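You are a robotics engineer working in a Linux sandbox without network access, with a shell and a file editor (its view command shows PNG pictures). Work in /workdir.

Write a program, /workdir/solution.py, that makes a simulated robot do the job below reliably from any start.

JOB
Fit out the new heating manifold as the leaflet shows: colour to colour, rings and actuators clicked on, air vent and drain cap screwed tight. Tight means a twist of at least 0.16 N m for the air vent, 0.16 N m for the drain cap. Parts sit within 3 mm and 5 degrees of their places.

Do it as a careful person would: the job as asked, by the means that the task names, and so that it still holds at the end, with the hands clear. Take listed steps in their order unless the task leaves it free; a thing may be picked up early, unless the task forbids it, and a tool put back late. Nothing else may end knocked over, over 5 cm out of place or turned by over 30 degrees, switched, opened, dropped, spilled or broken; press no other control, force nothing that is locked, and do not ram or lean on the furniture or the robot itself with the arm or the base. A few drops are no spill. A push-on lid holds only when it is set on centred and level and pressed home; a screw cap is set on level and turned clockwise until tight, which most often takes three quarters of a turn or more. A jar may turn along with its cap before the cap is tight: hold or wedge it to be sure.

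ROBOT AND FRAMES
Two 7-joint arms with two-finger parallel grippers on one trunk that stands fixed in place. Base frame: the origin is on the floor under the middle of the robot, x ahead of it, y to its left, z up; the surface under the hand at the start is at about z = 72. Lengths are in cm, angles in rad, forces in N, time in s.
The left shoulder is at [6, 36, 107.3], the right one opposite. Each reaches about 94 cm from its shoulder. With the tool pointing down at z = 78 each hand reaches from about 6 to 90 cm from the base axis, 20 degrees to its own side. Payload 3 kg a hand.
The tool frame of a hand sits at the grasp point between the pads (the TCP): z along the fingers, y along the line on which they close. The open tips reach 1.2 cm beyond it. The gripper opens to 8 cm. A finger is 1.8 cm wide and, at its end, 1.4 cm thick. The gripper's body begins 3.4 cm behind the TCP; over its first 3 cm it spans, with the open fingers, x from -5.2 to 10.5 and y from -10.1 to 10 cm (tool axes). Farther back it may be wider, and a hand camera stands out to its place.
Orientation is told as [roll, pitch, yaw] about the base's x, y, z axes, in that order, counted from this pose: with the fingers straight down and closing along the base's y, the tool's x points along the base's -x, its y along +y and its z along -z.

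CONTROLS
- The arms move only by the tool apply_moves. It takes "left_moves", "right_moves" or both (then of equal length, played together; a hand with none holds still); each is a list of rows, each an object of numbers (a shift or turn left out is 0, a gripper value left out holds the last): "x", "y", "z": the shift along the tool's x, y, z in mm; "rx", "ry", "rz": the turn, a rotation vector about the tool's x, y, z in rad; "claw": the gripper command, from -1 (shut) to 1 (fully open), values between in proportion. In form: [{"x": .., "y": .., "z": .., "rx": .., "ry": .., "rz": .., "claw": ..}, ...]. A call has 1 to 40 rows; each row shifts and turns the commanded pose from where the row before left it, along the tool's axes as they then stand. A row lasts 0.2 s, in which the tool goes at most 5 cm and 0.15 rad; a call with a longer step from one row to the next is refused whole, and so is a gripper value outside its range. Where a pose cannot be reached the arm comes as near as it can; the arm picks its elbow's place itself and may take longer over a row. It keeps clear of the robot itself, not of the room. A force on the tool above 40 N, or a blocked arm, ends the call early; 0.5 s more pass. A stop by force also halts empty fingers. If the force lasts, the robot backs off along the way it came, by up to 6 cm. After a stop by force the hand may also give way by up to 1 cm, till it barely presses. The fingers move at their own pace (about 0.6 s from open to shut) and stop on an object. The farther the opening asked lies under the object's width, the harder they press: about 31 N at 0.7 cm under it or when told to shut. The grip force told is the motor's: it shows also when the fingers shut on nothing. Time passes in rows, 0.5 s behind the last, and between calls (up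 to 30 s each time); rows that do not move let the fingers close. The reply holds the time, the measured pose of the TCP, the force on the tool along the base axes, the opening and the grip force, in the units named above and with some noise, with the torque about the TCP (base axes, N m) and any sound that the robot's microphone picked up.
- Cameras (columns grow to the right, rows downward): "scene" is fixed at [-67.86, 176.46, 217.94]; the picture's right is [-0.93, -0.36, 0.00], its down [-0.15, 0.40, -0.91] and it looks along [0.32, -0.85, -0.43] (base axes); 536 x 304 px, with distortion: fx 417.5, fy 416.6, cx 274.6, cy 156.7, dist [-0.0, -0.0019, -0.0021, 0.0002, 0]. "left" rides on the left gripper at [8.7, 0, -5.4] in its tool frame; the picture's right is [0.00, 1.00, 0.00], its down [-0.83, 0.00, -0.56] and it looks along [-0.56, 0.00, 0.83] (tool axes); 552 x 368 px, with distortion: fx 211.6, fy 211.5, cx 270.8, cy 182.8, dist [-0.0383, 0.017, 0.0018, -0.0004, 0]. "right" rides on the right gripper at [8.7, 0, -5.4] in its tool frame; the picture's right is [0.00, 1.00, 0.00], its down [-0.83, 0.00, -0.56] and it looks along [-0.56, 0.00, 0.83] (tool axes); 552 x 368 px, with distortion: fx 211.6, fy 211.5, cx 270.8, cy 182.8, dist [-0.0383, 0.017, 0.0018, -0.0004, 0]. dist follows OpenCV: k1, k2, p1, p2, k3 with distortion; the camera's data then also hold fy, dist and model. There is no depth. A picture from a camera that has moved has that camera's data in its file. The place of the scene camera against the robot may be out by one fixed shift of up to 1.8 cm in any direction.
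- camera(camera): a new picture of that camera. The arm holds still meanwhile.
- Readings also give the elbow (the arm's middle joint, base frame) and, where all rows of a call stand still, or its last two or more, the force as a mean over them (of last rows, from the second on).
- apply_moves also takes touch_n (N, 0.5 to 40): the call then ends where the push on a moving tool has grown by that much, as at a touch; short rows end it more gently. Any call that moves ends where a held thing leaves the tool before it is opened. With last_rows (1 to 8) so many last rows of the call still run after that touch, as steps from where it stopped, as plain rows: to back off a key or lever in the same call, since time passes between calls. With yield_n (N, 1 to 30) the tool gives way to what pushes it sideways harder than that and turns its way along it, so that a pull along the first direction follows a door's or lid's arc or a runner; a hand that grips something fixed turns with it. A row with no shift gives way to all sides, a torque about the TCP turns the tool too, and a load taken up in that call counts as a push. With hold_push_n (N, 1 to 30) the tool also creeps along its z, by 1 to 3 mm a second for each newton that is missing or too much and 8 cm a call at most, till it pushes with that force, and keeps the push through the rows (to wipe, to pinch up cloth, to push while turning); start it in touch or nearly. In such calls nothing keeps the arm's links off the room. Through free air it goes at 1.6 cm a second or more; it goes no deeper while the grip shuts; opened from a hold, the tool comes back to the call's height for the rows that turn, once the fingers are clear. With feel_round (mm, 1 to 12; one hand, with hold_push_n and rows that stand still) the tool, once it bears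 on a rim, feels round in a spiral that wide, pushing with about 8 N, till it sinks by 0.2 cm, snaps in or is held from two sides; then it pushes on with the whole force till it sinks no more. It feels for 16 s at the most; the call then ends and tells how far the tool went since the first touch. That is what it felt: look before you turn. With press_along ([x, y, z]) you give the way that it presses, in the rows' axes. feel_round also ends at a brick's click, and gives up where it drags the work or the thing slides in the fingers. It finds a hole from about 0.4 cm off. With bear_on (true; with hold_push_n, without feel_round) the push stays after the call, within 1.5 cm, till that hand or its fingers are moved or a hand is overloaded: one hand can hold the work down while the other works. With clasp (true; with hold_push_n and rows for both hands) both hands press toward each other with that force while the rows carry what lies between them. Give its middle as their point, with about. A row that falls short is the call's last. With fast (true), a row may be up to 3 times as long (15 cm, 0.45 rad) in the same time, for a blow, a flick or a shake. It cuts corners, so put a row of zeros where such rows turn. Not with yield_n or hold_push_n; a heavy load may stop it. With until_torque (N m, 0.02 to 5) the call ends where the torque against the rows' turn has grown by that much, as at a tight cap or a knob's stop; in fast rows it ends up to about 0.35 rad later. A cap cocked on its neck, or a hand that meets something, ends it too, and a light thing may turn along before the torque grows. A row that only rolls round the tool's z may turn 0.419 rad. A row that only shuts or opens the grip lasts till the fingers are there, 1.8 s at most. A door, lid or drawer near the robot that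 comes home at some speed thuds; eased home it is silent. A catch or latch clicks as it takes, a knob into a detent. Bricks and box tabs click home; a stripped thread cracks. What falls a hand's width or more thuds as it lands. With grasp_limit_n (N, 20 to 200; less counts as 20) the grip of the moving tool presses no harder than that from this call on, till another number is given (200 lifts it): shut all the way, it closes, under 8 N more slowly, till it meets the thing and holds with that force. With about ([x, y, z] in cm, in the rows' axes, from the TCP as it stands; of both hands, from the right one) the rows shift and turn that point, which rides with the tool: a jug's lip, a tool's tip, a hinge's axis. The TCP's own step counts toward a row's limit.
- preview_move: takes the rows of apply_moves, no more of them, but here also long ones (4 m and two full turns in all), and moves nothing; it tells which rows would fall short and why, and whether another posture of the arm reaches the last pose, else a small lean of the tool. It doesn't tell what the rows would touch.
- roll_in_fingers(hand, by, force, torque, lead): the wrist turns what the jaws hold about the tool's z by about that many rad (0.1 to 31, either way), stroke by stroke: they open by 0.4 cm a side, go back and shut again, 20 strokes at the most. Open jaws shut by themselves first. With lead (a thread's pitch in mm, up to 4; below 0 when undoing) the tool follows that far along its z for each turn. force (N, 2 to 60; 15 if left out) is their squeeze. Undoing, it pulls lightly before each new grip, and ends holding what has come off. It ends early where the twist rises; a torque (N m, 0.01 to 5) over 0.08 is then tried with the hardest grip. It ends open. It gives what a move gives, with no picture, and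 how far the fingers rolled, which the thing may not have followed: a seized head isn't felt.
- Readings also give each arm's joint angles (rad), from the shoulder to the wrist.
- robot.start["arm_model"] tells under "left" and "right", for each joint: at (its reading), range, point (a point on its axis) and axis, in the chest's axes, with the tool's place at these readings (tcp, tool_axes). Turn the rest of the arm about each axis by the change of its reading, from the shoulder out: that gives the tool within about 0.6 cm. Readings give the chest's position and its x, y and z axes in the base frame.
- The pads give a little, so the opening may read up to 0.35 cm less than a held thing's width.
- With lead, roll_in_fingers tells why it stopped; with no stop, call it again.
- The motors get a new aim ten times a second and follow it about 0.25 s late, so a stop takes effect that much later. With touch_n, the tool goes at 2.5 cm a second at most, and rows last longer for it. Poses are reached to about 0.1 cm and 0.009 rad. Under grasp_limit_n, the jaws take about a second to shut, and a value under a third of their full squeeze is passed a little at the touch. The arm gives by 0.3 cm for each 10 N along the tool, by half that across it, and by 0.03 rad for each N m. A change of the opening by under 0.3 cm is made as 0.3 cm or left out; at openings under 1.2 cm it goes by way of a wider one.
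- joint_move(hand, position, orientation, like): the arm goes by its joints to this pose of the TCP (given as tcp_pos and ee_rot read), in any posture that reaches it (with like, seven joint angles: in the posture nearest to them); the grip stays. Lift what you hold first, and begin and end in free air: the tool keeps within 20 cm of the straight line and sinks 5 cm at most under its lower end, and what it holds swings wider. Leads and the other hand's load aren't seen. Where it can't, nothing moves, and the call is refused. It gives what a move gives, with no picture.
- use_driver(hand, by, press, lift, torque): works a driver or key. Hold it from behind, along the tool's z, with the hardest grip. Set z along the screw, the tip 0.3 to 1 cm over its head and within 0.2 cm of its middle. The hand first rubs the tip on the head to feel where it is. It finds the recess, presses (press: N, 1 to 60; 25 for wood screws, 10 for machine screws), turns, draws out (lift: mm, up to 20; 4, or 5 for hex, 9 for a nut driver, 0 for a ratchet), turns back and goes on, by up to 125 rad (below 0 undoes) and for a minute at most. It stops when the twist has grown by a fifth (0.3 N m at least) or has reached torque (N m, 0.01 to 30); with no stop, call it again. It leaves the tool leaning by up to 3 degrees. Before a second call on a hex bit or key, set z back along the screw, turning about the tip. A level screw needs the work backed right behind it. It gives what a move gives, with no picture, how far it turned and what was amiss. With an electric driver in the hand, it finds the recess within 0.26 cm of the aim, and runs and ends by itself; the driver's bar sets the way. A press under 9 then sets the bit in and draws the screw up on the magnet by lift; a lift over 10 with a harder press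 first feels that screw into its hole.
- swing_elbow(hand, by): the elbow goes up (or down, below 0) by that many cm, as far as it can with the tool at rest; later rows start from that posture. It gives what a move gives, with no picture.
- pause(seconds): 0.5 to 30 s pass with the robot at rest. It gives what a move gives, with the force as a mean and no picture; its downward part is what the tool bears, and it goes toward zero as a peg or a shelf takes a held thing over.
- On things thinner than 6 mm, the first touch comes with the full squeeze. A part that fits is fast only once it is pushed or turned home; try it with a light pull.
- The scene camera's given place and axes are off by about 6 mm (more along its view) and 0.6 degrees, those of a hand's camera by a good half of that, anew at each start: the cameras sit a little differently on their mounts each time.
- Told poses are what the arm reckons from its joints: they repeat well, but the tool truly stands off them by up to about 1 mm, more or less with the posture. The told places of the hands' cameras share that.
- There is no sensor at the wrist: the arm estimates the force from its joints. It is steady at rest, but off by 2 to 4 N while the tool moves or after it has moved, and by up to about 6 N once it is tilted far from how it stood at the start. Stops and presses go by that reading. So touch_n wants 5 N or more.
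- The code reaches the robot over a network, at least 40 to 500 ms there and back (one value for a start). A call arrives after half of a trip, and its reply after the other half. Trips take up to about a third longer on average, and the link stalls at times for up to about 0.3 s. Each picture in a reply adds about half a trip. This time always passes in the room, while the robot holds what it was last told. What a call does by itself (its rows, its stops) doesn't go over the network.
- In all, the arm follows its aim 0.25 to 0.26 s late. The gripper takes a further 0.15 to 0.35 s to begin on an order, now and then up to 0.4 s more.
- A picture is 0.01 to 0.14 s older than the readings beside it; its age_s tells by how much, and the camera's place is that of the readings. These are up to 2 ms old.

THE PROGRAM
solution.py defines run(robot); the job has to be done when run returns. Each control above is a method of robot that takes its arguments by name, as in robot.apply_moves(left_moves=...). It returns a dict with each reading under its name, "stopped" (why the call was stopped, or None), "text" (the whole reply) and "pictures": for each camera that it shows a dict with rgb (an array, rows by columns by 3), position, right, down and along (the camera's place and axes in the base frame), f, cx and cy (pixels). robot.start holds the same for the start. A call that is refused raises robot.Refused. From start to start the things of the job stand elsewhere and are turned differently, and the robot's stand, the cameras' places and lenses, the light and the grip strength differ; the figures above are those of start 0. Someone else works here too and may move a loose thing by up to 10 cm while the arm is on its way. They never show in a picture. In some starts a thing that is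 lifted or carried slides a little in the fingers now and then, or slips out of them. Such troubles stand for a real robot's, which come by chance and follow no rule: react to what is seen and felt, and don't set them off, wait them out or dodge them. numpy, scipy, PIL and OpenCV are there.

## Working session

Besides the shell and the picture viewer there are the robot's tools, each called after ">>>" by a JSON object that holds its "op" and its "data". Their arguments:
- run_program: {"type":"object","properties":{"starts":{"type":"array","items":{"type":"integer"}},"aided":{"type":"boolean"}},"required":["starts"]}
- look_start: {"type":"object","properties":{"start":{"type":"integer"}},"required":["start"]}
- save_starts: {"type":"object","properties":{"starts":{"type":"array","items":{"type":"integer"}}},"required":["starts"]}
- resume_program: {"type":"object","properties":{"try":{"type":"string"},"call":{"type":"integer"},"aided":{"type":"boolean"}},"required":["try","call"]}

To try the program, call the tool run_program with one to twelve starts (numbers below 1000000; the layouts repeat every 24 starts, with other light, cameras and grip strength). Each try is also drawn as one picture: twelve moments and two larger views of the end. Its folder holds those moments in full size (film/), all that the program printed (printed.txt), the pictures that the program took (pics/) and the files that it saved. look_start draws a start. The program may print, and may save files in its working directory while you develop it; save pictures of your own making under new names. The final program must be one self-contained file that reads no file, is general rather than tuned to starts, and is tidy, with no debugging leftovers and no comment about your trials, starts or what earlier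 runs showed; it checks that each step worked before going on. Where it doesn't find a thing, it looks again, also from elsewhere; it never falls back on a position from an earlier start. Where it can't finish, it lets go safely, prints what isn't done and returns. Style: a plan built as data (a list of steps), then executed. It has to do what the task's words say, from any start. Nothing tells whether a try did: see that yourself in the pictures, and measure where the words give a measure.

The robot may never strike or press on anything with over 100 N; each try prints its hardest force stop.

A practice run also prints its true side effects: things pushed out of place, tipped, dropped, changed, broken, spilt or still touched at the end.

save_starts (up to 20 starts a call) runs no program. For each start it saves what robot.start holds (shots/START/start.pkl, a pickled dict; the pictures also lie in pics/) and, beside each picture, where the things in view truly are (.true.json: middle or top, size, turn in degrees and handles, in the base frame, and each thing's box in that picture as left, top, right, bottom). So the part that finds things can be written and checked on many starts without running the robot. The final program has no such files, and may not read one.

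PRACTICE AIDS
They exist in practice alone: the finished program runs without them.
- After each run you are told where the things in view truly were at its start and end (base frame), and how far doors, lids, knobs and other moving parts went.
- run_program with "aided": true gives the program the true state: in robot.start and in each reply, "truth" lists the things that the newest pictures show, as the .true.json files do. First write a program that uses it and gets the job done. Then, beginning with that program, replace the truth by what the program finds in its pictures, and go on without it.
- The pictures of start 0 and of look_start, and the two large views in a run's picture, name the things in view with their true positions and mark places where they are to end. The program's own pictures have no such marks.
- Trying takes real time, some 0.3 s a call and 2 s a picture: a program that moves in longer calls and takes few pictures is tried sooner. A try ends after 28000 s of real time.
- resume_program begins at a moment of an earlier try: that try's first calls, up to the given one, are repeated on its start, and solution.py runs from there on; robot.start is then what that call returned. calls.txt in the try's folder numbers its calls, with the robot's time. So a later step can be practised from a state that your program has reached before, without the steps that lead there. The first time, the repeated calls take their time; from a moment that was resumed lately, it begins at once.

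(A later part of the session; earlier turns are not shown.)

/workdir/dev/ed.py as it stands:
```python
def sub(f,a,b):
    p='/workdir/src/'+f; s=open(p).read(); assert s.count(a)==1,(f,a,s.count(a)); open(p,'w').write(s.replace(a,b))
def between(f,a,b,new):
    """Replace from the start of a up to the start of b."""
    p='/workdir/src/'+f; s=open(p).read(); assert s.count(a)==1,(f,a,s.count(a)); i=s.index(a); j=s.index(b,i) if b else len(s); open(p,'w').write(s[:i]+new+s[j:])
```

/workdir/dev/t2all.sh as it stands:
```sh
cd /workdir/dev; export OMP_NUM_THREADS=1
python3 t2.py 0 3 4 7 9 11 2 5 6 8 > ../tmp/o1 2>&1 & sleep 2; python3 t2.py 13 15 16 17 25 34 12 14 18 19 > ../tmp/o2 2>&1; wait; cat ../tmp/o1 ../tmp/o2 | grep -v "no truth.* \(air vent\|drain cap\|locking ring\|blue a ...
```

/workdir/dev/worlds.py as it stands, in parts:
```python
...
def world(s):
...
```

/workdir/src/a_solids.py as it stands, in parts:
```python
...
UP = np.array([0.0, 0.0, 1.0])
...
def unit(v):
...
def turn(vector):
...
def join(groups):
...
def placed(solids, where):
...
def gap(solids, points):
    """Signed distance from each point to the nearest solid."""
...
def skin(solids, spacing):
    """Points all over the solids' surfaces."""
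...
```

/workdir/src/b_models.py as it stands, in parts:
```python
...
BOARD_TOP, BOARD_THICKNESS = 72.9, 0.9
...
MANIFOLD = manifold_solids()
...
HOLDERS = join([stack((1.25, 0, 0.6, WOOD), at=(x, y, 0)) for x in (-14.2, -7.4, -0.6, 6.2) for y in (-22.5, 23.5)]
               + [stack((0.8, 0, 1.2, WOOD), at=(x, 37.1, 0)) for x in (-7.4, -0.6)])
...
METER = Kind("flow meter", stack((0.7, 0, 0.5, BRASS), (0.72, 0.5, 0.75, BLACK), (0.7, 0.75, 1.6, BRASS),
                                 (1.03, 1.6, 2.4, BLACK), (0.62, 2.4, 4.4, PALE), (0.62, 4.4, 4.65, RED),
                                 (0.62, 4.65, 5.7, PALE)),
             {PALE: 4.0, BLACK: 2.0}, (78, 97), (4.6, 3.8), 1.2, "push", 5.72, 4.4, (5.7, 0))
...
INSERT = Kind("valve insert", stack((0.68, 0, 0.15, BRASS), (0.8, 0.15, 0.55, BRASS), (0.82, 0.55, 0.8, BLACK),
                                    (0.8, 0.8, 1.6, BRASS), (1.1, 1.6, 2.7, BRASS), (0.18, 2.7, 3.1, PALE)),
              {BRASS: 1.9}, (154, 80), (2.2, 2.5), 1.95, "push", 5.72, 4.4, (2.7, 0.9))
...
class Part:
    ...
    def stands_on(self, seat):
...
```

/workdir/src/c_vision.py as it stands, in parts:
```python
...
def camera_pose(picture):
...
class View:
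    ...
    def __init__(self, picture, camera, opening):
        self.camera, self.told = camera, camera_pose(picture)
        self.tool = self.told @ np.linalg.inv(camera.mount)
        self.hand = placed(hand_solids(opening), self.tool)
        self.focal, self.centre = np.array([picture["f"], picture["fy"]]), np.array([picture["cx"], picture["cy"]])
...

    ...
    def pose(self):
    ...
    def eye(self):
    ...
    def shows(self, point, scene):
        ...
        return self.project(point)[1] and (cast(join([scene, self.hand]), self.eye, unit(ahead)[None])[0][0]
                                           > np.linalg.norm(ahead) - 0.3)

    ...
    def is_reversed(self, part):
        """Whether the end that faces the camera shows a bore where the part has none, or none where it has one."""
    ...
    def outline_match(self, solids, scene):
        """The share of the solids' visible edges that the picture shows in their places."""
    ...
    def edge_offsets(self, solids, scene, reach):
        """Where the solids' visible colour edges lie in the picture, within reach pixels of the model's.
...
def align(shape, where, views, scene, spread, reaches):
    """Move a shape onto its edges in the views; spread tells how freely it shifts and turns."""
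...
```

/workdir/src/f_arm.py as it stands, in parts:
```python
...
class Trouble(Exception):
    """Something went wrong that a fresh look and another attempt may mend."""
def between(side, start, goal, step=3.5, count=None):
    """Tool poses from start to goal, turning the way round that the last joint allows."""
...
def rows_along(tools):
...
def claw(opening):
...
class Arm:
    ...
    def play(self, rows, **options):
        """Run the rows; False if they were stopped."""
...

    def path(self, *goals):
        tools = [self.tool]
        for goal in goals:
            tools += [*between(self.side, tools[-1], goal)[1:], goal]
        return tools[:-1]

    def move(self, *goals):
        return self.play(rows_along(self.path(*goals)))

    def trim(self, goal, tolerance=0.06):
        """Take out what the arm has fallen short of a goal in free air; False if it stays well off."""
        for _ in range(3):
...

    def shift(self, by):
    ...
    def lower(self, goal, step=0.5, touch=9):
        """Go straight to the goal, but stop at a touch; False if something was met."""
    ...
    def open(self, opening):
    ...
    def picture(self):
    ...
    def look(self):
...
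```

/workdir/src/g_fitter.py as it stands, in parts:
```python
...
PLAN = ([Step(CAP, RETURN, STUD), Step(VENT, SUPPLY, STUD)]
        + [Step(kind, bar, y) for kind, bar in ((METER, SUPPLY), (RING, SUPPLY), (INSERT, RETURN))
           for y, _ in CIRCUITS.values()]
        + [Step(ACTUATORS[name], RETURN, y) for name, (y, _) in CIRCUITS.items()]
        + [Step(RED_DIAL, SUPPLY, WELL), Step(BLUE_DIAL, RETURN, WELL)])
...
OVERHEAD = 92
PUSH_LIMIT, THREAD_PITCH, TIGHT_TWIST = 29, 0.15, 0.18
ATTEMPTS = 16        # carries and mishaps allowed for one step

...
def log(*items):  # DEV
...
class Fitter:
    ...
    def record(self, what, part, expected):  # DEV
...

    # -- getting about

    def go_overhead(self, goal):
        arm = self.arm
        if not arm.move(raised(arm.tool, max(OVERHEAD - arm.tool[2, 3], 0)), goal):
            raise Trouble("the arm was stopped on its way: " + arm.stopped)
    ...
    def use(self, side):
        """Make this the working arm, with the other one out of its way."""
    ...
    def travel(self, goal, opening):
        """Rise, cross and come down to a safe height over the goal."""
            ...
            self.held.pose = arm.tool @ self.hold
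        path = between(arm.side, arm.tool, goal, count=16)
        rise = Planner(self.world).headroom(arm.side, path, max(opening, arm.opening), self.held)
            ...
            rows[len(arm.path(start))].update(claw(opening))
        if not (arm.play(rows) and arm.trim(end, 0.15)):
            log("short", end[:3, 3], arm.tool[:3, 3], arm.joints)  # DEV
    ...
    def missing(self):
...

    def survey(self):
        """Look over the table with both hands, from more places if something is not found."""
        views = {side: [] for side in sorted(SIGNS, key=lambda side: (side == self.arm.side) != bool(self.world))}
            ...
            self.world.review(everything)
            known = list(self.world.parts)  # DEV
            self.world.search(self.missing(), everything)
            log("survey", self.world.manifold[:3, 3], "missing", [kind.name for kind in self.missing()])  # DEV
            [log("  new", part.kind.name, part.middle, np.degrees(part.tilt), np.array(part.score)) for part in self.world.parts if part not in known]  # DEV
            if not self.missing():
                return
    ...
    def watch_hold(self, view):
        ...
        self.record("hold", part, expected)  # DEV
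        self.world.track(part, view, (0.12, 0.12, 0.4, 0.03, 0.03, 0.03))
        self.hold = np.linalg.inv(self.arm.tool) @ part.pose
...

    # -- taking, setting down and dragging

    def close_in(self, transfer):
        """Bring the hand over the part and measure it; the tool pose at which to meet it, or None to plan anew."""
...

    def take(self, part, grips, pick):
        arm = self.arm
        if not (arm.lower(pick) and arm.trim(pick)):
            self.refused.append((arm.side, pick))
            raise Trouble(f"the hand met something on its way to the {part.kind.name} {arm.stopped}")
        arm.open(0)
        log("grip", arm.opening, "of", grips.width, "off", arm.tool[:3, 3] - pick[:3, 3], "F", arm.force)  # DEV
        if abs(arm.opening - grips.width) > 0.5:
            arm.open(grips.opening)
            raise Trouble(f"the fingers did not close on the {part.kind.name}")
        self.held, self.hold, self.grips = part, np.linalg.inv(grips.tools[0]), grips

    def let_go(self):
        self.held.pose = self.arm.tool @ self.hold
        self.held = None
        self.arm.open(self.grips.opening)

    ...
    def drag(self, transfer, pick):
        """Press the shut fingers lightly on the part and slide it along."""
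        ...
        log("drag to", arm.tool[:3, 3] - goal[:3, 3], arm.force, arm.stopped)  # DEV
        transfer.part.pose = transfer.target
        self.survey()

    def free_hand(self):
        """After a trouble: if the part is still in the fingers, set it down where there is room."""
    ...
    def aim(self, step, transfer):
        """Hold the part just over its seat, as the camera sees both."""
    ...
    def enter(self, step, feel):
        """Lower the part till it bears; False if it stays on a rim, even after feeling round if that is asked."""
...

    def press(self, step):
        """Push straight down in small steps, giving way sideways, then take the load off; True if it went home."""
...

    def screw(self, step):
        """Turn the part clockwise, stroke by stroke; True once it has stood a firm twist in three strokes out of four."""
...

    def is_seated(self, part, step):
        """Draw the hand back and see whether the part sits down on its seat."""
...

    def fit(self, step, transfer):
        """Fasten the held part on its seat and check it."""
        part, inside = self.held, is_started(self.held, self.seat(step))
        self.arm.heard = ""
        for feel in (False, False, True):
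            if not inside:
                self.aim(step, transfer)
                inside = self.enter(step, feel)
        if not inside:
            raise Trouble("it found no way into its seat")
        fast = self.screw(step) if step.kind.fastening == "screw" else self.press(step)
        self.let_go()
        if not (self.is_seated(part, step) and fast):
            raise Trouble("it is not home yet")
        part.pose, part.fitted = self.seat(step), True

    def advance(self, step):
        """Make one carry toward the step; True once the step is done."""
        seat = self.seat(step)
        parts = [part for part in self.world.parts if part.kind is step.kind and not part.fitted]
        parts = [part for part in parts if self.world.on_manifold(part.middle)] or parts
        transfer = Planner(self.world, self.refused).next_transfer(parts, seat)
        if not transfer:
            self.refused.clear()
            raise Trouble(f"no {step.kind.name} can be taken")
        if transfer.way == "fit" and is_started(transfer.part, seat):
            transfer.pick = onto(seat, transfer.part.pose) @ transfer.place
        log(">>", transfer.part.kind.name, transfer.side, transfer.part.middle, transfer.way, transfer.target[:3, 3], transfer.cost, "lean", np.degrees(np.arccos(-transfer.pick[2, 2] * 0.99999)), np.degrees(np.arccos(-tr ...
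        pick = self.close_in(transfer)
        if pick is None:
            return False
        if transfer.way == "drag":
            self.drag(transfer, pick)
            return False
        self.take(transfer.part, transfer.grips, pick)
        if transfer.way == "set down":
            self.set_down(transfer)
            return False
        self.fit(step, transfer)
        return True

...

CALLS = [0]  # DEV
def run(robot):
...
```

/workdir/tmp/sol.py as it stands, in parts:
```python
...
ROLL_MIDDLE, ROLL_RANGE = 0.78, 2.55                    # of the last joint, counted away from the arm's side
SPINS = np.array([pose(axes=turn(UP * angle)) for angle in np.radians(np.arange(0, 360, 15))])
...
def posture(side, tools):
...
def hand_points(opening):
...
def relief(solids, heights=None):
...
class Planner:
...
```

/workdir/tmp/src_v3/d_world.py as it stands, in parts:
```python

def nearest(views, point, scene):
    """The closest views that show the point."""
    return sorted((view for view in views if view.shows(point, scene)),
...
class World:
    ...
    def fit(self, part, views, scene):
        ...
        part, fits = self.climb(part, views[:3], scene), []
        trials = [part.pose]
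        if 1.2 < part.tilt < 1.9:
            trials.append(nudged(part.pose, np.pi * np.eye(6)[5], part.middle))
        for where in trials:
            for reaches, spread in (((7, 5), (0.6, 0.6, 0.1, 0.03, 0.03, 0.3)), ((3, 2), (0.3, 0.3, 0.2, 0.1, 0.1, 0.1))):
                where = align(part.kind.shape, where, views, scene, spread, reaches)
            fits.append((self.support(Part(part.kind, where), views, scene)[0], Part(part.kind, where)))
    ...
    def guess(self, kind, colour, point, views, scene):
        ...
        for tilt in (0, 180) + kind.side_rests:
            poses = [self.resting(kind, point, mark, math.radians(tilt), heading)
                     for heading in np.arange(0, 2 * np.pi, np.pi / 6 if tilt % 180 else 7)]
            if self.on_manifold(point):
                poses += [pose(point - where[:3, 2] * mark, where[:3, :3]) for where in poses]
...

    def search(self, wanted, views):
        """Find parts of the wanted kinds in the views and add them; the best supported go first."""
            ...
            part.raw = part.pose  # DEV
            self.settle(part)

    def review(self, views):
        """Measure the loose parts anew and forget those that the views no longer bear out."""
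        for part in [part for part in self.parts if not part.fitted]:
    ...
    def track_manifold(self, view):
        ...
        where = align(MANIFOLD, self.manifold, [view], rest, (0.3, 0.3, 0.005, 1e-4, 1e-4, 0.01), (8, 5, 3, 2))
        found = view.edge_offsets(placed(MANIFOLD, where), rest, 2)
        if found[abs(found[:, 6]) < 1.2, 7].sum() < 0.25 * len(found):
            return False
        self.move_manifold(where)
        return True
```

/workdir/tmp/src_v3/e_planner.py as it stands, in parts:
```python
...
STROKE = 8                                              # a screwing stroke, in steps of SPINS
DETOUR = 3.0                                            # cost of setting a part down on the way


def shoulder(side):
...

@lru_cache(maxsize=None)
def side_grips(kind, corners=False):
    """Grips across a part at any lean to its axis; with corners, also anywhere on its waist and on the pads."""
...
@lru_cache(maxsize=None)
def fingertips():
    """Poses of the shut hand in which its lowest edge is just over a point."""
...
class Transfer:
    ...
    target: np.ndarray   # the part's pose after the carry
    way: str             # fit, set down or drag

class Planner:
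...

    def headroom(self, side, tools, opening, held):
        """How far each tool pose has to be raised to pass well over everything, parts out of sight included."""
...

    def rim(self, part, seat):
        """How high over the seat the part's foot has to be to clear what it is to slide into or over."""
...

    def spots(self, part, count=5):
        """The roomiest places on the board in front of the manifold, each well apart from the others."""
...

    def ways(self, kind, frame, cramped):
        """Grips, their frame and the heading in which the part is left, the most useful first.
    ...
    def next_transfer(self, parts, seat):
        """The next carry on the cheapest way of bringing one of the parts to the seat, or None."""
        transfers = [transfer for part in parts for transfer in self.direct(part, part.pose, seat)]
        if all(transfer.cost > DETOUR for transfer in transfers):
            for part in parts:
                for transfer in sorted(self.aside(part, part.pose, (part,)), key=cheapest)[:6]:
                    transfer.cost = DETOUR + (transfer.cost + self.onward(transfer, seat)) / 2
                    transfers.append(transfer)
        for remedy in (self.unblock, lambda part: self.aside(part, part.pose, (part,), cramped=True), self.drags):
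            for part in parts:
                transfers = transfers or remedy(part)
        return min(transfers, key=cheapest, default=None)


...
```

```bash
cd /workdir/dev; python - <<'E'
from ed import *
sub('d_world.py','''
def nearest(''','''
# ---------------------------------------------------------------- keeping track

# How freely a part may shift and turn while it is measured.
RESTING, LEANING = (0.3, 0.3, 0.01, 0.003, 0.003, 0.15), (0.3, 0.3, 0.15, 0.15, 0.15, 0.15)
HELD, SEATED = (0.12, 0.12, 0.4, 0.03, 0.03, 0.03), (0.03, 0.03, 0.5, 0.01, 0.01, 0.01)


def headings(tilt):
    return np.arange(0, 2 * np.pi, np.pi / 6) if tilt % 180 else [0]


def nearest(''')
sub('c_vision.py','''> np.linalg.norm(ahead) - 0.3)''','''> np.linalg.norm(ahead) - 1.5)''')
sub('d_world.py','''        trials = [part.pose]
        if 1.2 < part.tilt < 1.9:
            trials.append(nudged(part.pose, np.pi * np.eye(6)[5], part.middle))
        for where in trials:
            for reaches, spread in (((7, 5), (0.6, 0.6, 0.1, 0.03, 0.03, 0.3)), ((3, 2), (0.3, 0.3, 0.2, 0.1, 0.1, 0.1))):
''','''        trials = [part.pose]
        if 1.2 < part.tilt < 1.9:
            trials.append(nudged(part.pose, np.pi * np.eye(6)[5], part.middle))
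        for where in trials:
            for reaches, spread in (((7, 5), (0.6, 0.6, 0.1, 0.03, 0.03, 0.3)), ((3, 2), (0.3, 0.3, 0.2, 0.1, 0.1, 0.1))):
''')
sub('d_world.py','''            poses = [self.resting(kind, point, mark, math.radians(tilt), heading)
                     for heading in np.arange(0, 2 * np.pi, np.pi / 6 if tilt % 180 else 7)]
''','''            poses = [self.resting(kind, point, mark, math.radians(tilt), heading) for heading in headings(tilt)]
''')
sub('d_world.py','''    def search(self, wanted, views):''','''    def merit(self, part, views, scene):
        """How well the views bear out the part's pose, by its area and by its outline."""
        outline = np.mean([view.outline_match(part.solids, scene) for view in views])
        return self.support(part, views, scene)[0] * outline

    def reconsider(self, part, views):
        """Try the part in every resting pose on its spot; True if one suits the views far better and is taken."""
        kind, scene, trials = part.kind, self.scene([part]), []
        for tilt in (0, 180) + kind.side_rests:
            for heading in headings(tilt):
                rest = self.resting(kind, part.middle, kind.height / 2, math.radians(tilt), heading)
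                trial = self.climb(Part(kind, rest), views, scene)
                trial.pose = align(kind.shape, trial.pose, views, scene, (0.5, 0.5, 0.05, 0.02, 0.02, 0.3), (8, 5, 3, 2))
                trials.append((self.merit(trial, views, scene) * (1.05 if tilt == 0 else 1), trial))
        merit, best = max(trials, key=first)
        if merit < 1.5 * self.merit(part, views, scene) or self.support(best, views, scene)[1] < 0.35:
            return False
        log("reconsidered", kind.name, part.middle, part.pose[:3, 2], "to", best.middle, best.pose[:3, 2], merit, self.merit(part, views, scene))  # DEV
        part.pose = best.pose
        self.settle(part)
        return True

    def search_seat(self, kind, seat, views):
        """Add a part of this kind if the views show one standing on the seat."""
        scene = self.scene()
        near = nearest(views, raised(seat, kind.height)[:3, 3], scene)
        if near:
            part = Part(kind, align(kind.shape, raised(seat, 0.3), near, scene, SEATED, (7, 5, 3, 2)))
            part.score = self.support(part, near, scene)[1], np.mean([view.outline_match(part.solids, scene) for view in near])  # DEV
            log("on seat?", kind.name, np.array(part.score), part.pose[2, 3] - seat[2, 3])  # DEV
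            if part.stands_on(seat) and self.support(part, near, scene)[1] > 0.04:
                self.parts.append(part)

    def search(self, wanted, views):''')
sub('d_world.py','''            self.settle(part)

    def review(''','''            self.settle(part)
            self.reconsider(part, guesses[part][:3])

    def review(''')
sub('d_world.py','''        found = view.edge_offsets(placed(MANIFOLD, where), rest, 2)
        if found[abs(found[:, 6]) < 1.2, 7].sum() < 0.25 * len(found):
            return False
''','''        log("outline", view.outline_match(placed(MANIFOLD, where), rest))  # DEV
        if view.outline_match(placed(MANIFOLD, where), rest) < 0.2:
            return False
''')

# ---- planner
sub('e_planner.py','''DETOUR = 3.0                                            # cost of setting a part down on the way
''','''DETOUR = 3.0                                            # cost of setting a part down on the way
HOVER = 0.25                                            # planned gap under fingertips that are to bear on a part
''')
between('e_planner.py','def fingertips():','@lru_cache(maxsize=None)\ndef end_grips','''def fingertips(height=0, opening=0):
    """Poses of the hand in which its lowest edge is just over the point at that height."""
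    leans = np.radians(np.arange(-45, 46, 7.5))
    tools = [pose(UP * (height + HOVER), turn((0, lean, 0)) @ DOWN) @ pose((0.9 * np.sign(lean), 0, -1.2))
             for lean in leans]
    return Grips(np.array(tools), np.zeros(len(tools)), opening, opening)


''')
sub('e_planner.py','''# fit, set down or drag''','''# fit, push, set down or drag''')
between('e_planner.py','    def headroom(','    def rim(','''    def levels(self, side, tools, opening, held):
        """The heights at which tool poses along a way pass well over everything, without steep ramps or dips.

        A part is carried low, so that it would not fall far; an empty hand also clears parts that are out of sight."""
        points, floor = arm_points(side, tools, opening), BOARD_TOP + (1.2 if held else METER.height)
        if held:
            load = skin(placed(held.solids, np.linalg.inv(tools[0])), 0.8)
            points = np.concatenate([points, load @ tools[:, :3, :3].swapaxes(1, 2) + tools[:, None, :3, 3]], 1)
        safe = tools[:, 2, 3] + depth(points, np.maximum(widened(self.heights((held,))[-1], 0.75), floor))[0] + 0.8
        apart = np.linalg.norm(tools[:, None, :2, 3] - tools[:, :2, 3], axis=-1)
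        ramped = (safe - 0.8 * np.maximum(apart - 3, 0)).max(1)
        return np.minimum(np.maximum.accumulate(ramped), np.maximum.accumulate(ramped[::-1])[::-1]), safe[-1]

''')
between('e_planner.py','    def spots(','    def ways(','''    def finish(self, part, seat):
        """Transfers that fasten a part which already stands on its seat: turned by its sides or pushed on its top."""
        kind = part.kind
        grips, way = (side_grips(kind), "fit") if kind.fastening == "screw" else (fingertips(*kind.crown), "push")
        return [replace(transfer, pick=raised(transfer.place, part.pose[2, 3] - seat[2, 3]))
                for side in SIGNS for transfer in self.carry(side, part, grips, grips.tools, seat, way)]

    def spots(self, part):
        """For each stretch of the board: a roomy place well back from the table's edge, and the cost of its flaws."""
        others = join([placed(join([MANIFOLD, HOLDERS]), self.world.manifold)]
                      + [other.solids for other in self.world.parts if other is not part])
        size = max(part.kind.radius, part.kind.height / 2)
        for middle in np.arange(-32, 33, 8):
            places = np.array([(x, middle + y) for x in np.arange(-15.5, -8 if abs(middle) < 20 else 0, 1)
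                               for y in (0, -1.5, 1.5, -3, 3)])
            points = np.array([self.world.point(*place) for place in places])
            room = gap(others, points + UP) - size
            costs = np.maximum(3 - room, 0) + 0.3 * np.maximum(-7.5 - places[:, 0], 0) + 0.03 * places[:, 0]
            costs[room < 1] = np.inf
            if costs.min() < np.inf:
                yield points[costs.argmin()], costs.min()

    def set_down(self, side, part, grips, picks, heading=None):
        """Transfers that leave the part on a free spot: upright, or lying at that heading from the shoulder."""
        kind, transfers = part.kind, []
        for spot, flaws in self.spots(part) if len(picks) else ():
            tilt, yaw = (0, 0) if heading is None else (np.radians(kind.side_rests[-1]), bearing(side, spot) + heading)
            target = self.world.resting(kind, spot, kind.height / 2, tilt, yaw)
            extra = flaws + 0.03 * np.linalg.norm(spot - part.middle)
            transfers += [replace(transfer, cost=transfer.cost + extra)
                          for transfer in self.carry(side, part, grips, picks, target, "set down")]
        return transfers

''')
between('e_planner.py','''        transfers = [transfer for part in parts for transfer in self.direct(part, part.pose, seat)]''','''        for remedy in''','''        for part in parts:
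            if part.stands_on(seat):
                return min(self.finish(part, seat), key=cheapest, default=None)
        transfers = [transfer for part in parts for transfer in self.direct(part, part.pose, seat)]
        if all(transfer.cost > DETOUR for transfer in transfers):
            for detour in sorted((detour for part in parts for detour in self.aside(part, part.pose, (part,))), key=cheapest):
                if all(transfer.cost > DETOUR + detour.cost / 2 for transfer in transfers):
                    transfers.append(replace(detour, cost=DETOUR + (detour.cost + self.onward(detour, seat)) / 2))
''')

# ---- arm
between('f_arm.py','    def path(','    def trim(','''    def path(self, *goals):
        """The rows that lead through the goals; a goal given twice makes a halt."""
        tools = [self.tool]
        for goal in goals:
            tools += list(between(self.side, tools[-1], goal)[1:])
        return rows_along(tools)

    def move(self, *goals):
        return self.play(self.path(*goals))

''')
E
python - <<'E'
import sys; sys.path.insert(0,'/workdir/dev')
from ed import *
sub('g_fitter.py','''PUSH_LIMIT, THREAD_PITCH, TIGHT_TWIST = 29, 0.15, 0.18
''','''FIRM_PUSH, FULL_PUSH, THREAD_PITCH, TIGHT_TWIST = 20, 28, 0.15, 0.18
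''')
sub('g_fitter.py','''        if not arm.move(raised(arm.tool, max(OVERHEAD - arm.tool[2, 3], 0)), goal):''','''        risen = raised(arm.tool, max(OVERHEAD - arm.tool[2, 3], 0))
        if not arm.move(risen, risen, goal):''')
between('g_fitter.py','''        path = between(arm.side, arm.tool, goal, count=16)''','''        if not (arm.play(rows) and''','''        way = between(arm.side, arm.tool, goal, 2.5 if self.held else 3.5)
        levels, safe = Planner(self.world).levels(arm.side, way, max(opening, arm.opening), self.held)
        levels = np.maximum(levels, np.linspace(arm.tool[2, 3], safe, len(way)))
        way, end = [raised(tool, level - tool[2, 3]) for tool, level in zip(way, levels)], raised(goal, safe - goal[2, 3])
        rows = arm.path(way[0], way[0], *way, way[-1], end)
        if not self.held:
            rows[len(arm.path(way[0]))].update(claw(opening))
''')
sub('g_fitter.py','''    def survey(self):
''','''    def survey(self, step):
''')
sub('g_fitter.py','''            known = list(self.world.parts)  # DEV
''','''            known = list(self.world.parts)  # DEV
            self.record_survey(everything)  # DEV
            if step.kind in self.missing():
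                self.world.search_seat(step.kind, self.seat(step), everything)
''')
sub('g_fitter.py','''    # -- getting about
''','''    def record_survey(self, views):  # DEV
        import pickle  # DEV
        with open("surveys.pkl", "ab") as file:  # DEV
            pickle.dump(dict(views=[(dict(v.picture, rgb=cv2.imencode(".jpg", v.picture["rgb"], [1, 95])[1]), (v.camera.mount, v.camera.fix, v.camera.wood)) for v in views], calls=CALLS[0], manifold=self.world.manifold, parts=[(p.kind.name, p.pose, p.fitted) for p in self.world.parts]), file)  # DEV

    # -- getting about
''')
sub('c_vision.py','''        self.camera, self.told = camera, camera_pose(picture)
''','''        self.camera, self.told = camera, camera_pose(picture)
        self.picture = picture  # DEV
''')
between('g_fitter.py','''        self.world.track(part, view, (0.12''','''    # -- taking, setting''','''        share = self.world.track(part, view, HELD)
        log("hold", share, "shift", part.middle - Part(part.kind, expected).middle, "tilt", part.pose[:2, 2] - expected[:2, 2], "q", self.arm.joints)  # DEV
        if share < -0.12:
            raise Trouble(f"the {part.kind.name} does not sit in the fingers as it should")
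        self.hold = np.linalg.inv(self.arm.tool) @ part.pose

''')
between('g_fitter.py','''    def close_in(''','''    def take(''','''    def hover(self, transfer):
        """Bring the hand over the part; False if the arm cannot make the carry."""
        arm = self.use(transfer.side)
        for goals in ([transfer.pick], [transfer.pick, transfer.place]):
            if not arm.reaches(*goals):
                log("refused", len(goals), arm.joints)  # DEV
                self.refused.append((arm.side, goals[-1]))
                return False
        self.travel(transfer.pick, transfer.grips.opening)
        return True

    def close_in(self, transfer):
        """Measure the part under the hand; the tool pose at which to meet it, or None to plan anew."""
        arm, part = self.arm, transfer.part
        view, before = arm.look(), part.pose
        self.record("pick", part, before)  # DEV
        share = self.world.track(part, view, RESTING if part.at_rest else LEANING)
        log("pick", share, view.outline_match(part.solids, self.world.scene([part])), "shift", part.middle - Part(part.kind, before).middle, "tilt", part.pose[:, 2][:3] - before[:3, 2], "q", arm.joints)  # DEV
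        if self.world.reconsider(part, [view]):
            return None
        if share < 0.08 or self.world.has_changed(view):
            raise Trouble(f"things have moved near the {part.kind.name}")
        if view.is_reversed(part):
            part.pose = part.reversed
            return None
        pick = onto(before, part.pose) @ transfer.pick
        return pick if np.linalg.norm(pick[:3, 3] - transfer.pick[:3, 3]) < 0.4 else None

''')
between('g_fitter.py','''    def take(''','''    def let_go(''','''    def take(self, part, grips, pick):
        """Grip the part; if that fails it is forgotten, to be looked for afresh."""
        arm = self.arm
        if arm.lower(pick) and arm.trim(pick):
            arm.open(0)
            log("grip", arm.opening, "of", grips.width, "off", arm.tool[:3, 3] - pick[:3, 3], "F", arm.force)  # DEV
            if -0.25 < arm.opening - grips.width < 0.45:
                self.held, self.hold, self.grips = part, np.linalg.inv(grips.tools[0]), grips
                return
            arm.open(grips.opening)
        log("no grip", arm.tool[:3, 3] - pick[:3, 3], arm.stopped)  # DEV
        self.refused.append((arm.side, pick))
        self.world.parts.remove(part)
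        raise Trouble(f"the fingers did not close on the {part.kind.name}")

''')
sub('g_fitter.py','''        transfer.part.pose = transfer.target
        self.survey()
''','''        transfer.part.pose = transfer.target
''')
between('g_fitter.py','''    def press(''','''    def screw(''','''    def press(self, done):
        """Push straight down in small steps, giving way sideways, till it snaps, is done or bears the full push.

        Takes the load off again, and tells how high the tool stood and how hard it pushed."""
        arm = self.arm
        start, calm, sent = arm.tool[:3, 3], arm.force, np.zeros(3)
        inward, load = unit((shoulder(arm.side) - start) * (1, 1, 0)), np.zeros(3)
        for _ in range(24):
            if "snap" in arm.heard or load[2] > FULL_PUSH or done(arm.tool[2, 3], load[2]):
                break
            push = (0.25 if load[2] < FIRM_PUSH else 0.15) * (0.15 * inward - UP) + 0.008 * load * (1, 1, 0)
            if not arm.shift(push):
                return arm.tool[2, 3], np.inf
            sent, load = sent + push, arm.force - calm
        height = arm.tool[2, 3]
        log("press", height - start[2], "load", load, "sent", sent, arm.heard)  # DEV
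        arm.shift(0.9 * (arm.tool[:3, 3] - start - sent))
        return height, load[2]

    def press_held(self, step):
        """Push the held part home; True if it clicked or came to a firm stop just there."""
        home, clicks = self.home(step)[2, 3], step.kind.fastening == "click"
        height, load = self.press(lambda height, load: height < home + 0.1 and load > FIRM_PUSH and not clicks)
        log("pressed", height - home, load)  # DEV
        return "snap" in self.arm.heard if clicks else load > FIRM_PUSH and abs(height - home) < 0.2

    def press_top(self, transfer):
        """Push a started part home with the fingertips; True if it clicked or bore the full push just there."""
        home = transfer.place[2, 3] - HOVER
        self.arm.lower(raised(transfer.pick, 0.3))
        self.arm.lower(raised(transfer.place, -HOVER), 0.2, 6)
        height, load = self.press(lambda height, load: height < home - 0.5)
        log("pushed", height - home, load, self.arm.tool[:2, 3] - transfer.place[:2, 3])  # DEV
        return "snap" in self.arm.heard or load > FULL_PUSH and abs(height - home) < 0.35

''')
between('g_fitter.py','''    def is_seated(''','''CALLS = [0]''','''    def fit(self, step, transfer):
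        """Fasten the held part on its seat and let go of it; True if it felt fast."""
        inside = self.held.stands_on(self.seat(step))
        for feel in (False, False, True):
            if not inside:
                self.aim(step, transfer)
                inside = self.enter(step, feel)
        if not inside:
            raise Trouble("it found no way into its seat")
        fast = self.screw(step) if step.kind.fastening == "screw" else self.press_held(step)
        self.let_go()
        return fast

    def stands_proud(self, part, step):
        """Draw the hand back and see how far the part stands over its seat."""
        arm = self.arm
        self.travel(arm.tool, arm.opening)
        view = arm.look()
        if not self.world.track_manifold(view):
            raise Trouble("the manifold has moved")
        part.pose, part.at_rest = self.seat(step), False
        self.record("seated", part, part.pose)  # DEV
        share = self.world.track(part, view, SEATED)
        log("seated", share, "proud", part.pose[2, 3] - self.seat(step)[2, 3])  # DEV
        if share < 0:
            raise Trouble("it is not to be seen on its seat")
        return part.pose[2, 3] - self.seat(step)[2, 3]

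    def advance(self, step):
        """Make one carry toward the step; True once the step is done."""
        seat = self.seat(step)
        parts = [part for part in self.world.parts if part.kind is step.kind and not part.fitted]
        parts = [part for part in parts if self.world.on_manifold(part.middle)] or parts
        transfer = Planner(self.world, self.refused).next_transfer(parts, seat)
        if not transfer:
            self.refused.clear()
            raise Trouble(f"no {step.kind.name} can be taken")
        log(">>", transfer.part.kind.name, transfer.side, transfer.part.middle, transfer.way, transfer.target[:3, 3], transfer.cost, "lean", np.degrees(np.arccos(-transfer.pick[2, 2] * 0.99999)), np.degrees(np.arccos(-transfer.place[2, 2] * 0.99999)), "calls", CALLS[0])  # DEV
        if not self.hover(transfer):
            return False
        part, arm = transfer.part, self.arm
        pick = transfer.pick if part.stands_on(seat) else self.close_in(transfer)
        if pick is None:
            return False
        arm.trim(raised(pick, arm.tool[2, 3] - pick[2, 3]))
        arm.heard = ""
        if transfer.way == "drag":
            self.drag(transfer, pick)
            self.survey(step)
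            return False
        if transfer.way == "push":
            fast, leeway = self.press_top(transfer), 0.35
        else:
            self.take(part, transfer.grips, pick)
            if transfer.way == "set down":
                self.set_down(transfer)
                return False
            fast, leeway = self.fit(step, transfer), 0.22 if step.kind.crown else 0.35
        if self.stands_proud(part, step) < leeway and fast:
            part.pose, part.fitted = self.seat(step), True
        return part.fitted

    def carry_out(self, step):
        """Work at the step till it is done, looking afresh after each trouble; False if it is no use."""
        stale, troubles = not self.world, []
        for _ in range(ATTEMPTS):
            try:
                if stale:
                    self.survey(step)
                stale = False
                if self.advance(step):
                    return True
            except (Trouble, self.arm.robot.Refused) as trouble:
                print(f"{step.kind.name}: {trouble}")
                log("!!", step.kind.name, str(trouble), self.arm.tool[:3, 3], "calls", CALLS[0])  # DEV
                self.free_hand()
                stale = True
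                troubles.append(str(trouble))
                if troubles.count(troubles[-1]) > 4:
                    break
        return False


''')
E
cd /workdir; bash dev/build.sh; export OMP_NUM_THREADS=1; cd dev; timeout 500 python t5.py v 3
```

```text
1668 solution.py
   drain cap r SEAT c1.2 pick l8 sp14.1 place l8 sp6.1 roll 1.8 w2.7 z1.9
   air vent r SEAT c2.2 pick l23 sp11.9 place l23 sp3.0 roll 1.1 w3.0 z3.9
   flow meter l SEAT c0.2 pick l7 sp2.3 place l8 sp2.5 roll -0.5 w1.2 z5.1
   flow meter r SEAT c2.3 pick l30 sp17.1 place l30 sp1.3 roll 0.0 w1.2 z5.0
   flow meter r SEAT c1.2 pick l23 sp10.8 place l23 sp1.9 roll 0.1 w1.2 z5.1
   flow meter r SEAT c0.7 pick l15 sp5.5 place l15 sp2.0 roll 0.1 w1.2 z5.1
   locking ring l SEAT c0.2 pick l7 sp22.2 place l8 sp2.4 roll -0.5 w2.8 z1.5
   locking ring l SEAT c0.8 pick l15 sp7.9 place l15 sp3.0 roll -0.5 w2.8 z1.8
   locking ring l SEAT c1.7 pick l15 sp2.5 place l15 sp1.2 roll -0.4 w2.8 z1.8
   locking ring l to [67. 11.] t0 c7.4 pick l23 sp0.5 place l23 sp19.8 roll -0.2 w2.8 z1.6
   locking ring r SEAT c1.3 pick l23 sp8.8 place l23 sp2.5 roll 0.8 w2.8 z1.7
   valve insert l SEAT c0.3 pick l0 sp13.8 place l0 sp7.7 roll -0.7 w1.9 z3.0
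   valve insert l SEAT c0.3 pick l0 sp22.6 place l0 sp5.9 roll -0.9 w1.9 z3.0
   valve insert l SEAT c0.3 pick l0 sp18.4 place l0 sp3.8 roll -0.8 w1.9 z3.0
   valve insert l SEAT c1.1 pick l15 sp2.9 place l15 sp5.7 roll -0.6 w1.9 z3.3
   red actuator r SEAT c0.9 pick l23 sp13.3 place l23 sp3.1 roll 0.5 w3.7 z4.6
   yellow actuator r to [68.  1.] t90 c6.0 pick l8 sp23.0 place l8 sp8.6 roll -0.0 w3.7 z4.0
   yellow actuator l SEAT c3.6 pick l52 sp13.3 place l37 sp12.0 roll -1.2 w3.7 z4.5
   green actuator r SEAT c3.4 pick l45 sp7.8 place l45 sp11.3 roll 0.9 w3.7 z4.5
   blue actuator r SEAT c3.5 pick l45 sp20.9 place l45 sp13.3 roll 1.0 w3.7 z4.5
   red thermometer l SEAT c0.4 pick l15 sp2.8 place l15 sp3.9 roll -1.2 w3.5 z2.7
   blue thermometer l SEAT c0.0 pick l0 sp20.2 place l0 sp9.4 roll -0.8 w3.5 z2.8
3 transfers 22 19s
```

```bash
cd /workdir/dev; export OMP_NUM_THREADS=1; (python t5.py 0 25 2 4 5 6 7 8 9 > ../tmp/o3 2>&1 & sleep 2; python t5.py 34 11 12 13 14 15 16 17 18 19 > ../tmp/o4 2>&1; wait); cat ../tmp/o3 ../tmp/o4 | cut -c1-130
```

```text
0 transfers 25 28s
     air vent r to [69. -4.] t90 c6.8 pick l0 sp2.6 place l0 sp12.8 roll -0.0 w3.0 z3.4
     air vent r SEAT c5.3 pick l52 sp19.8 place l38 sp3.2 roll 1.6 w3.0 z3.8
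     locking ring l to [92. 21.] t0 c10.0 pick l38 sp1.8 place l38 sp1.0 roll -2.8 w0.0 z1.7
25 transfers 25 28s
     air vent r to [68.  6.] t90 c13.4 pick l0 sp2.4 place l15 sp6.8 roll 1.5 w5.1 z2.5
     yellow actuator l to [74. 30.] t90 c6.5 pick l15 sp4.7 place l15 sp9.2 roll -0.0 w3.7 z3.1
2 transfers 22 18s
     yellow actuator l to [74. 35.] t90 c5.4 pick l0 sp6.5 place l0 sp15.8 roll -0.0 w3.7 z4.1
4 transfers 27 29s
     air vent r to [ 68. -36.] t90 c10.5 pick l23 sp9.5 place l8 sp20.0 roll -1.5 w5.1 z2.5
     air vent r SEAT c5.3 pick l52 sp26.6 place l38 sp2.6 roll 1.5 w3.0 z3.8
     valve insert l to [73. 30.] t80 c9.1 pick l25 sp0.5 place l25 sp5.2 roll -0.0 w1.9 z2.1
     red actuator r to [ 73. -36.] t90 c5.3 pick l6 sp4.3 place l8 sp19.1 roll 3.1 w3.7 z4.2
5 transfers 25 29s
     yellow actuator r to [ 70. -16.] t90 c5.4 pick l8 sp16.2 place l8 sp19.0 roll 3.1 w3.7 z4.2
     green actuator r to [ 70. -16.] t90 c5.9 pick l0 sp1.6 place l0 sp16.7 roll 0.0 w3.7 z4.1
     blue actuator r to [ 74. -32.] t90 c4.9 pick l0 sp12.1 place l0 sp15.6 roll 3.1 w3.7 z4.1
6 transfers 23 22s
     air vent r to [68. -4.] t90 c6.8 pick l0 sp10.8 place l0 sp13.4 roll -0.0 w3.0 z3.4
     air vent r SEAT c5.5 pick l52 sp20.4 place l38 sp4.6 roll 1.3 w3.0 z3.8
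     red actuator r to [ 70. -11.] t90 c5.7 pick l8 sp4.7 place l8 sp17.4 roll 3.1 w3.7 z4.2
7 transfers 24 24s
     air vent r to [69. 12.] t90 c8.7 pick l15 sp3.4 place l0 sp2.8 roll -1.6 w5.1 z2.5
     air vent r SEAT c5.3 pick l52 sp11.6 place l38 sp3.1 roll 1.6 w3.0 z3.8
8 transfers 26 28s
     air vent r to [69.  9.] t90 c9.9 pick l8 sp5.6 place l7 sp4.6 roll 1.5 w5.1 z2.5
9 transfers 27 30s
     air vent r to [ 79. -29.] t90 c20.4 pick l15 sp6.4 place l15 sp3.6 roll -0.0 w3.0 z2.6
     air vent r to [ 68. -11.] t90 c8.0 pick l8 sp12.1 place l8 sp18.5 roll -0.0 w3.0 z3.5
     air vent r SEAT c5.3 pick l52 sp22.7 place l38 sp2.6 roll 1.6 w3.0 z3.8
     red actuator r to [ 70. -16.] t90 c5.9 pick l0 sp7.0 place l0 sp16.6 roll -0.0 w3.7 z4.1
     red thermometer l to [70. 15.] t90 c5.6 pick l0 sp9.5 place l0 sp14.8 roll -0.0 w3.5 z2.2
34 transfers 26 24s
     air vent r to [68.  6.] t90 c10.5 pick l15 sp3.5 place l15 sp6.7 roll 1.5 w5.1 z2.5
     air vent r SEAT c5.3 pick l52 sp15.4 place l38 sp2.6 roll 1.5 w3.0 z3.8
     valve insert l to [73. 30.] t80 c9.0 pick l25 sp0.9 place l25 sp5.1 roll -0.0 w1.9 z2.1
     red actuator r to [ 70. -16.] t90 c5.7 pick l8 sp3.7 place l8 sp19.0 roll 3.1 w3.7 z4.2
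11 transfers 25 28s
     air vent r to [68.  6.] t90 c9.6 pick l0 sp1.8 place l15 sp6.8 roll -1.7 w5.1 z2.5
     air vent r SEAT c5.3 pick l52 sp15.5 place l38 sp2.7 roll 1.5 w3.0 z3.8
     NONE valve insert
12 transfers 24 34s
     air vent r to [ 70. -19.] t90 c12.7 pick l0 sp4.2 place l0 sp16.0 roll 1.6 w5.1 z2.5
     air vent r SEAT c5.2 pick l30 sp23.6 place l30 sp0.4 roll 1.4 w3.0 z4.1
     green actuator r to [70. -5.] t90 c6.6 pick l0 sp0.7 place l0 sp12.3 roll 3.1 w3.7 z3.2
13 transfers 23 22s
     red actuator r to [ 70. -10.] t90 c5.6 pick l0 sp5.7 place l0 sp15.0 roll -0.0 w3.7 z4.1
14 transfers 24 23s
     red actuator r to [ 70. -16.] t90 c6.1 pick l15 sp9.3 place l15 sp11.3 roll -0.0 w3.7 z3.9
15 transfers 22 16s
     red thermometer l to [73. 35.] t90 c5.0 pick l0 sp6.6 place l0 sp15.0 roll -0.0 w3.5 z2.2
16 transfers 25 32s
     air vent r to [ 73. -34.] t90 c7.7 pick l0 sp6.3 place l0 sp15.2 roll 1.6 w5.1 z2.5
     NONE valve insert
     red actuator r to [ 77. -34.] t90 c5.2 pick l0 sp6.4 place l0 sp12.8 roll -0.0 w3.7 z4.1
     yellow actuator r to [ 77. -34.] t90 c5.5 pick l8 sp18.3 place l8 sp10.1 roll -0.0 w3.7 z4.0
17 transfers 23 22s
18 transfers 25 28s
     air vent r to [ 72. -29.] t90 c7.6 pick l0 sp2.7 place l0 sp15.8 roll 1.6 w5.1 z2.5
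     air vent r SEAT c5.3 pick l52 sp23.1 place l38 sp2.7 roll 1.5 w3.0 z3.8
     red actuator r to [ 70. -16.] t90 c5.6 pick l0 sp6.8 place l0 sp16.7 roll -0.0 w3.7 z4.1
     green actuator r to [ 70. -16.] t90 c5.7 pick l8 sp2.4 place l8 sp14.1 roll -0.0 w3.7 z4.0
19 transfers 25 28s
     air vent r to [ 66. -16.] t90 c9.3 pick l8 sp3.1 place l8 sp18.9 roll 1.5 w5.1 z2.5
     air vent r SEAT c5.3 pick l52 sp25.7 place l38 sp3.2 roll 1.6 w3.0 z3.8
     green actuator r to [ 77. -34.] t90 c5.7 pick l0 sp0.8 place l0 sp12.8 roll -0.0 w3.7 z4.1
```

```bash
cd /workdir/dev; export OMP_NUM_THREADS=1; grep -A8 ">> valve insert.*9[0-9]\.[0-9]* " ../runs/015_start16/printed.txt | cut -c1-170 | head -30; cat > t17.py <<'E'
from worlds import *
for s in (11,16):
    W=world(s)
    for st in PLAN[:10]:
        part=[p for p in W.parts if p.kind is st.kind and not p.fitted][0]; part.pose=pose(W.point(st.x,st.y,st.kind.seat)); part.fitted=True
    for p in W.parts:
        if p.kind is INSERT and p.tilt>.1:
            print(s,p.middle.round(2),p.pose[:3,2].round(2),np.linalg.norm(p.middle[:2]-(6,36)))
            P=Planner(W)
            for cr in (False,True):
              for g,where,h in P.ways(INSERT,p.pose,cr):
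                t,picks=P.takes('left',g,where,p,(p,)); print('  ',cr,h,len(picks),len(P.set_down('left',p,t,picks,h)))
            print(len(P.drags(p)))
E
python t17.py
```

```text
   >> valve insert left [92.61 24.31 73.08] [67.93 24.66 74.01] 15.86 lean 37.5 7.5
   pick 0.62 shift [0.01 0.04 0.  ] tilt [0.07 0.03 0.  ]
   grip 3.07 of 3.1 off [-0.04 -0.02 -0.06] F [ 0.7 -0.2  2.2]
   hold 0.61 shift [ 0.12  0.05 -0.09] tilt [-0.01 -0.11]
   down [-0.04 -0.06 -0.08]  F [ 0.2 -1.2  0.8]
   >> valve insert left [66.37 24.88 73.93] [64.79  6.24 74.01] 13.03 lean 0.27 0.26
   pick 0.58 shift [ 0.    0.48 -0.03] tilt [0.01 0.03 0.12]
   >> valve insert left [66.37 25.36 73.9 ] [63.4   6.94 72.91] 4.93 lean 30.54 52.5
   pick 0.64 shift [ 0.05  0.13 -0.05] tilt [ 0.   -0.11  0.11]
11 [92.22 28.54 73.07] [0.43 0.89 0.17] 86.54136783342493
   False None 0 0
   False None 0 0
   False 3.141592653589793 0 0
   False 3.141592653589793 0 0
   False 3.141592653589793 0 0
   False 3.141592653589793 0 0
   False 3.141592653589793 0 0
   False 3.141592653589793 0 0
   False 3.141592653589793 0 0
   False 3.141592653589793 0 0
   False 3.141592653589793 0 0
   False 3.141592653589793 0 0
   False 3.141592653589793 0 0
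   True None 0 0
   True None 0 0
   True 3.141592653589793 0 0
   True 3.141592653589793 0 0
   True 3.141592653589793 0 0
   True 3.141592653589793 0 0
   True 3.141592653589793 0 0
   True 3.141592653589793 0 0
   True 3.141592653589793 0 0
   True 3.141592653589793 0 0
   True 3.141592653589793 0 0
   True 3.141592653589793 0 0
   True 3.141592653589793 0 0
0
16 [92.67 24.32 73.07] [ 0.3  -0.94  0.17] 87.4527218853343
   False None 0 0
   False None 0 0
   False 3.141592653589793 0 0
   False 3.141592653589793 0 0
   False 3.141592653589793 0 0
   False 3.141592653589793 0 0
   False 3.141592653589793 0 0
   False 3.141592653589793 1 0
   False 3.141592653589793 0 0
   False 3.141592653589793 0 0
   False 3.141592653589793 0 0
   False 3.141592653589793 1 0
   False 3.141592653589793 0 0
   True None 0 0
   True None 0 0
   True 3.141592653589793 0 0
   True 3.141592653589793 0 0
   True 3.141592653589793 0 0
   True 3.141592653589793 0 0
   True 3.141592653589793 0 0
   True 3.141592653589793 1 0
   True 3.141592653589793 0 0
   True 3.141592653589793 0 0
   True 3.141592653589793 0 0
   True 3.141592653589793 1 0
   True 3.141592653589793 0 0
0
```

```bash
cd /workdir/dev; export OMP_NUM_THREADS=1; cat > t18.py <<'E'
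from worlds import *
s=int(sys.argv[1]); W=world(s)
for st in PLAN[:10]:
    part=[p for p in W.parts if p.kind is st.kind and not p.fitted][0]; part.pose=pose(W.point(st.x,st.y,st.kind.seat)); part.fitted=True
p=[p for p in W.parts if p.kind is INSERT and p.tilt>.1][0]
print([(q.kind.name,q.middle.round(1)) for q in W.parts if np.linalg.norm(q.middle-p.middle)<16])
P=Planner(W); H=P.heights((p,))
for g,where,h in list(P.ways(INSERT,p.pose,False))[3:]:
    tools=(where@SPINS[:,None]@g.tools).reshape(-1,4,4); _,spare,roll=posture('left',tools); lean=np.arccos(np.clip(-tools[:,2,2],-1,1))
    ok=(spare>0)&(abs(roll+ROLL_MIDDLE)<ROLL_RANGE)&(lean<.95)&(abs(tools[:,2,1])<.2)
    print(g.width,ok.sum(),'max spare',spare[(lean<.95)&(abs(tools[:,2,1])<.2)].max().round(2))
    if ok.any():
        T=tools[ok]; own,o=depth(arm_points('left',T,g.opening),relief(p.solids),H[0])
        pads=hand_points(g.width)[0]@T[:,:3,:3].swapaxes(1,2)+T[:,None,:3,3]
        for i in np.argsort(np.maximum(own,o))[:4]: print('    lean %.0f spare %.2f own %.2f other %.2f pads %.2f z %.2f'%(np.degrees(lean[ok][i]),spare[ok][i],own[i],o[i],depth(pads,H[0])[0][i]+.13,T[i,2,3]))
E
python t18.py 11; python t18.py 16
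```

```text
[('valve insert', array([92.2, 28.5, 73.1])), ('valve insert', array([91.5, 25.5, 73.5]))]
3.1000000000000005 12 max spare 2.05
    lean 30 spare 0.43 own -3.17 other 2.56 pads 2.56 z 73.77
    lean 38 spare 1.33 own -3.52 other 2.63 pads 2.63 z 73.71
    lean 30 spare 0.22 own -2.88 other 2.82 pads 2.82 z 73.51
    lean 38 spare 1.10 own -3.17 other 2.87 pads 2.87 z 73.47
1.95 0 max spare -4.34
3.1000000000000005 15 max spare 2.05
    lean 30 spare 0.82 own -3.17 other 2.74 pads 2.74 z 73.77
    lean 30 spare 0.82 own -3.17 other 2.74 pads 2.74 z 73.77
    lean 38 spare 1.68 own -3.98 other 3.03 pads 3.03 z 73.71
    lean 30 spare 0.60 own -2.88 other 3.22 pads 3.22 z 73.51
1.95 0 max spare -6.56
3.1000000000000005 9 max spare 1.4
    lean 38 spare 0.45 own -3.54 other 2.08 pads 2.08 z 73.71
    lean 38 spare 0.25 own -3.06 other 2.32 pads 2.60 z 73.47
    lean 38 spare 0.04 own -2.69 other 2.83 pads 2.83 z 73.23
    lean 45 spare 1.05 own -5.65 other 3.35 pads 2.05 z 73.64
1.95 0 max spare -1.63
3.1000000000000005 24 max spare 2.05
    lean 38 spare 1.67 own -3.64 other 2.71 pads 2.71 z 73.71
    lean 38 spare 1.67 own -3.64 other 2.71 pads 2.71 z 73.71
    lean 45 spare 2.05 own -8.75 other 2.80 pads 2.80 z 73.64
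    lean 30 spare 0.58 own -2.88 other 2.88 pads 2.88 z 73.51
1.95 0 max spare -6.37
3.1000000000000005 0 max spare -0.36
1.95 6 max spare 0.28
    lean 48 spare 0.28 own -3.54 other 4.91 pads 1.24 z 73.73
    lean 48 spare 0.28 own -3.54 other 4.91 pads 1.24 z 73.73
    lean 48 spare 0.09 own -3.17 other 5.17 pads 0.94 z 73.78
    lean 48 spare 0.09 own -3.17 other 5.17 pads 0.94 z 73.78
[('valve insert', array([78.3, 18. , 74.4])), ('valve insert', array([92.7, 24.3, 73.1])), ('valve insert', array([85.1, 18. , 74.4]))]
3.1000000000000005 16 max spare 1.1
    lean 38 spare 0.25 own -3.49 other 1.37 pads -0.07 z 73.71
    lean 45 spare 0.82 own -8.84 other 1.54 pads -0.02 z 73.64
    lean 45 spare 0.57 own -8.76 other 1.76 pads 0.20 z 73.43
    lean 38 spare 0.03 own -3.13 other 1.82 pads 0.17 z 73.47
1.95 0 max spare -4.29
3.1000000000000005 2 max spare 0.1
    lean 53 spare 0.10 own -9.03 other 3.94 pads 0.02 z 73.56
    lean 53 spare 0.10 own -6.55 other 7.44 pads 0.02 z 73.56
1.95 0 max spare -1.8
3.1000000000000005 18 max spare 1.18
    lean 38 spare 0.75 own -3.92 other -0.07 pads -0.07 z 73.71
    lean 38 spare 0.51 own -3.46 other 0.17 pads 0.17 z 73.47
    lean 38 spare 0.26 own -2.75 other 0.41 pads 0.41 z 73.23
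    lean 45 spare 1.18 own -8.80 other 0.82 pads -0.02 z 73.64
1.95 0 max spare -6.93
3.1000000000000005 0 max spare -2.01
1.95 0 max spare -0.17
3.1000000000000005 18 max spare 1.21
    lean 38 spare 0.84 own -3.65 other -0.07 pads -0.07 z 73.71
    lean 38 spare 0.59 own -3.36 other 0.17 pads 0.17 z 73.47
    lean 45 spare 0.94 own -8.55 other 0.30 pads 0.20 z 73.43
    lean 38 spare 0.35 own -3.09 other 0.41 pads 0.41 z 73.23
1.95 0 max spare -7.66
```

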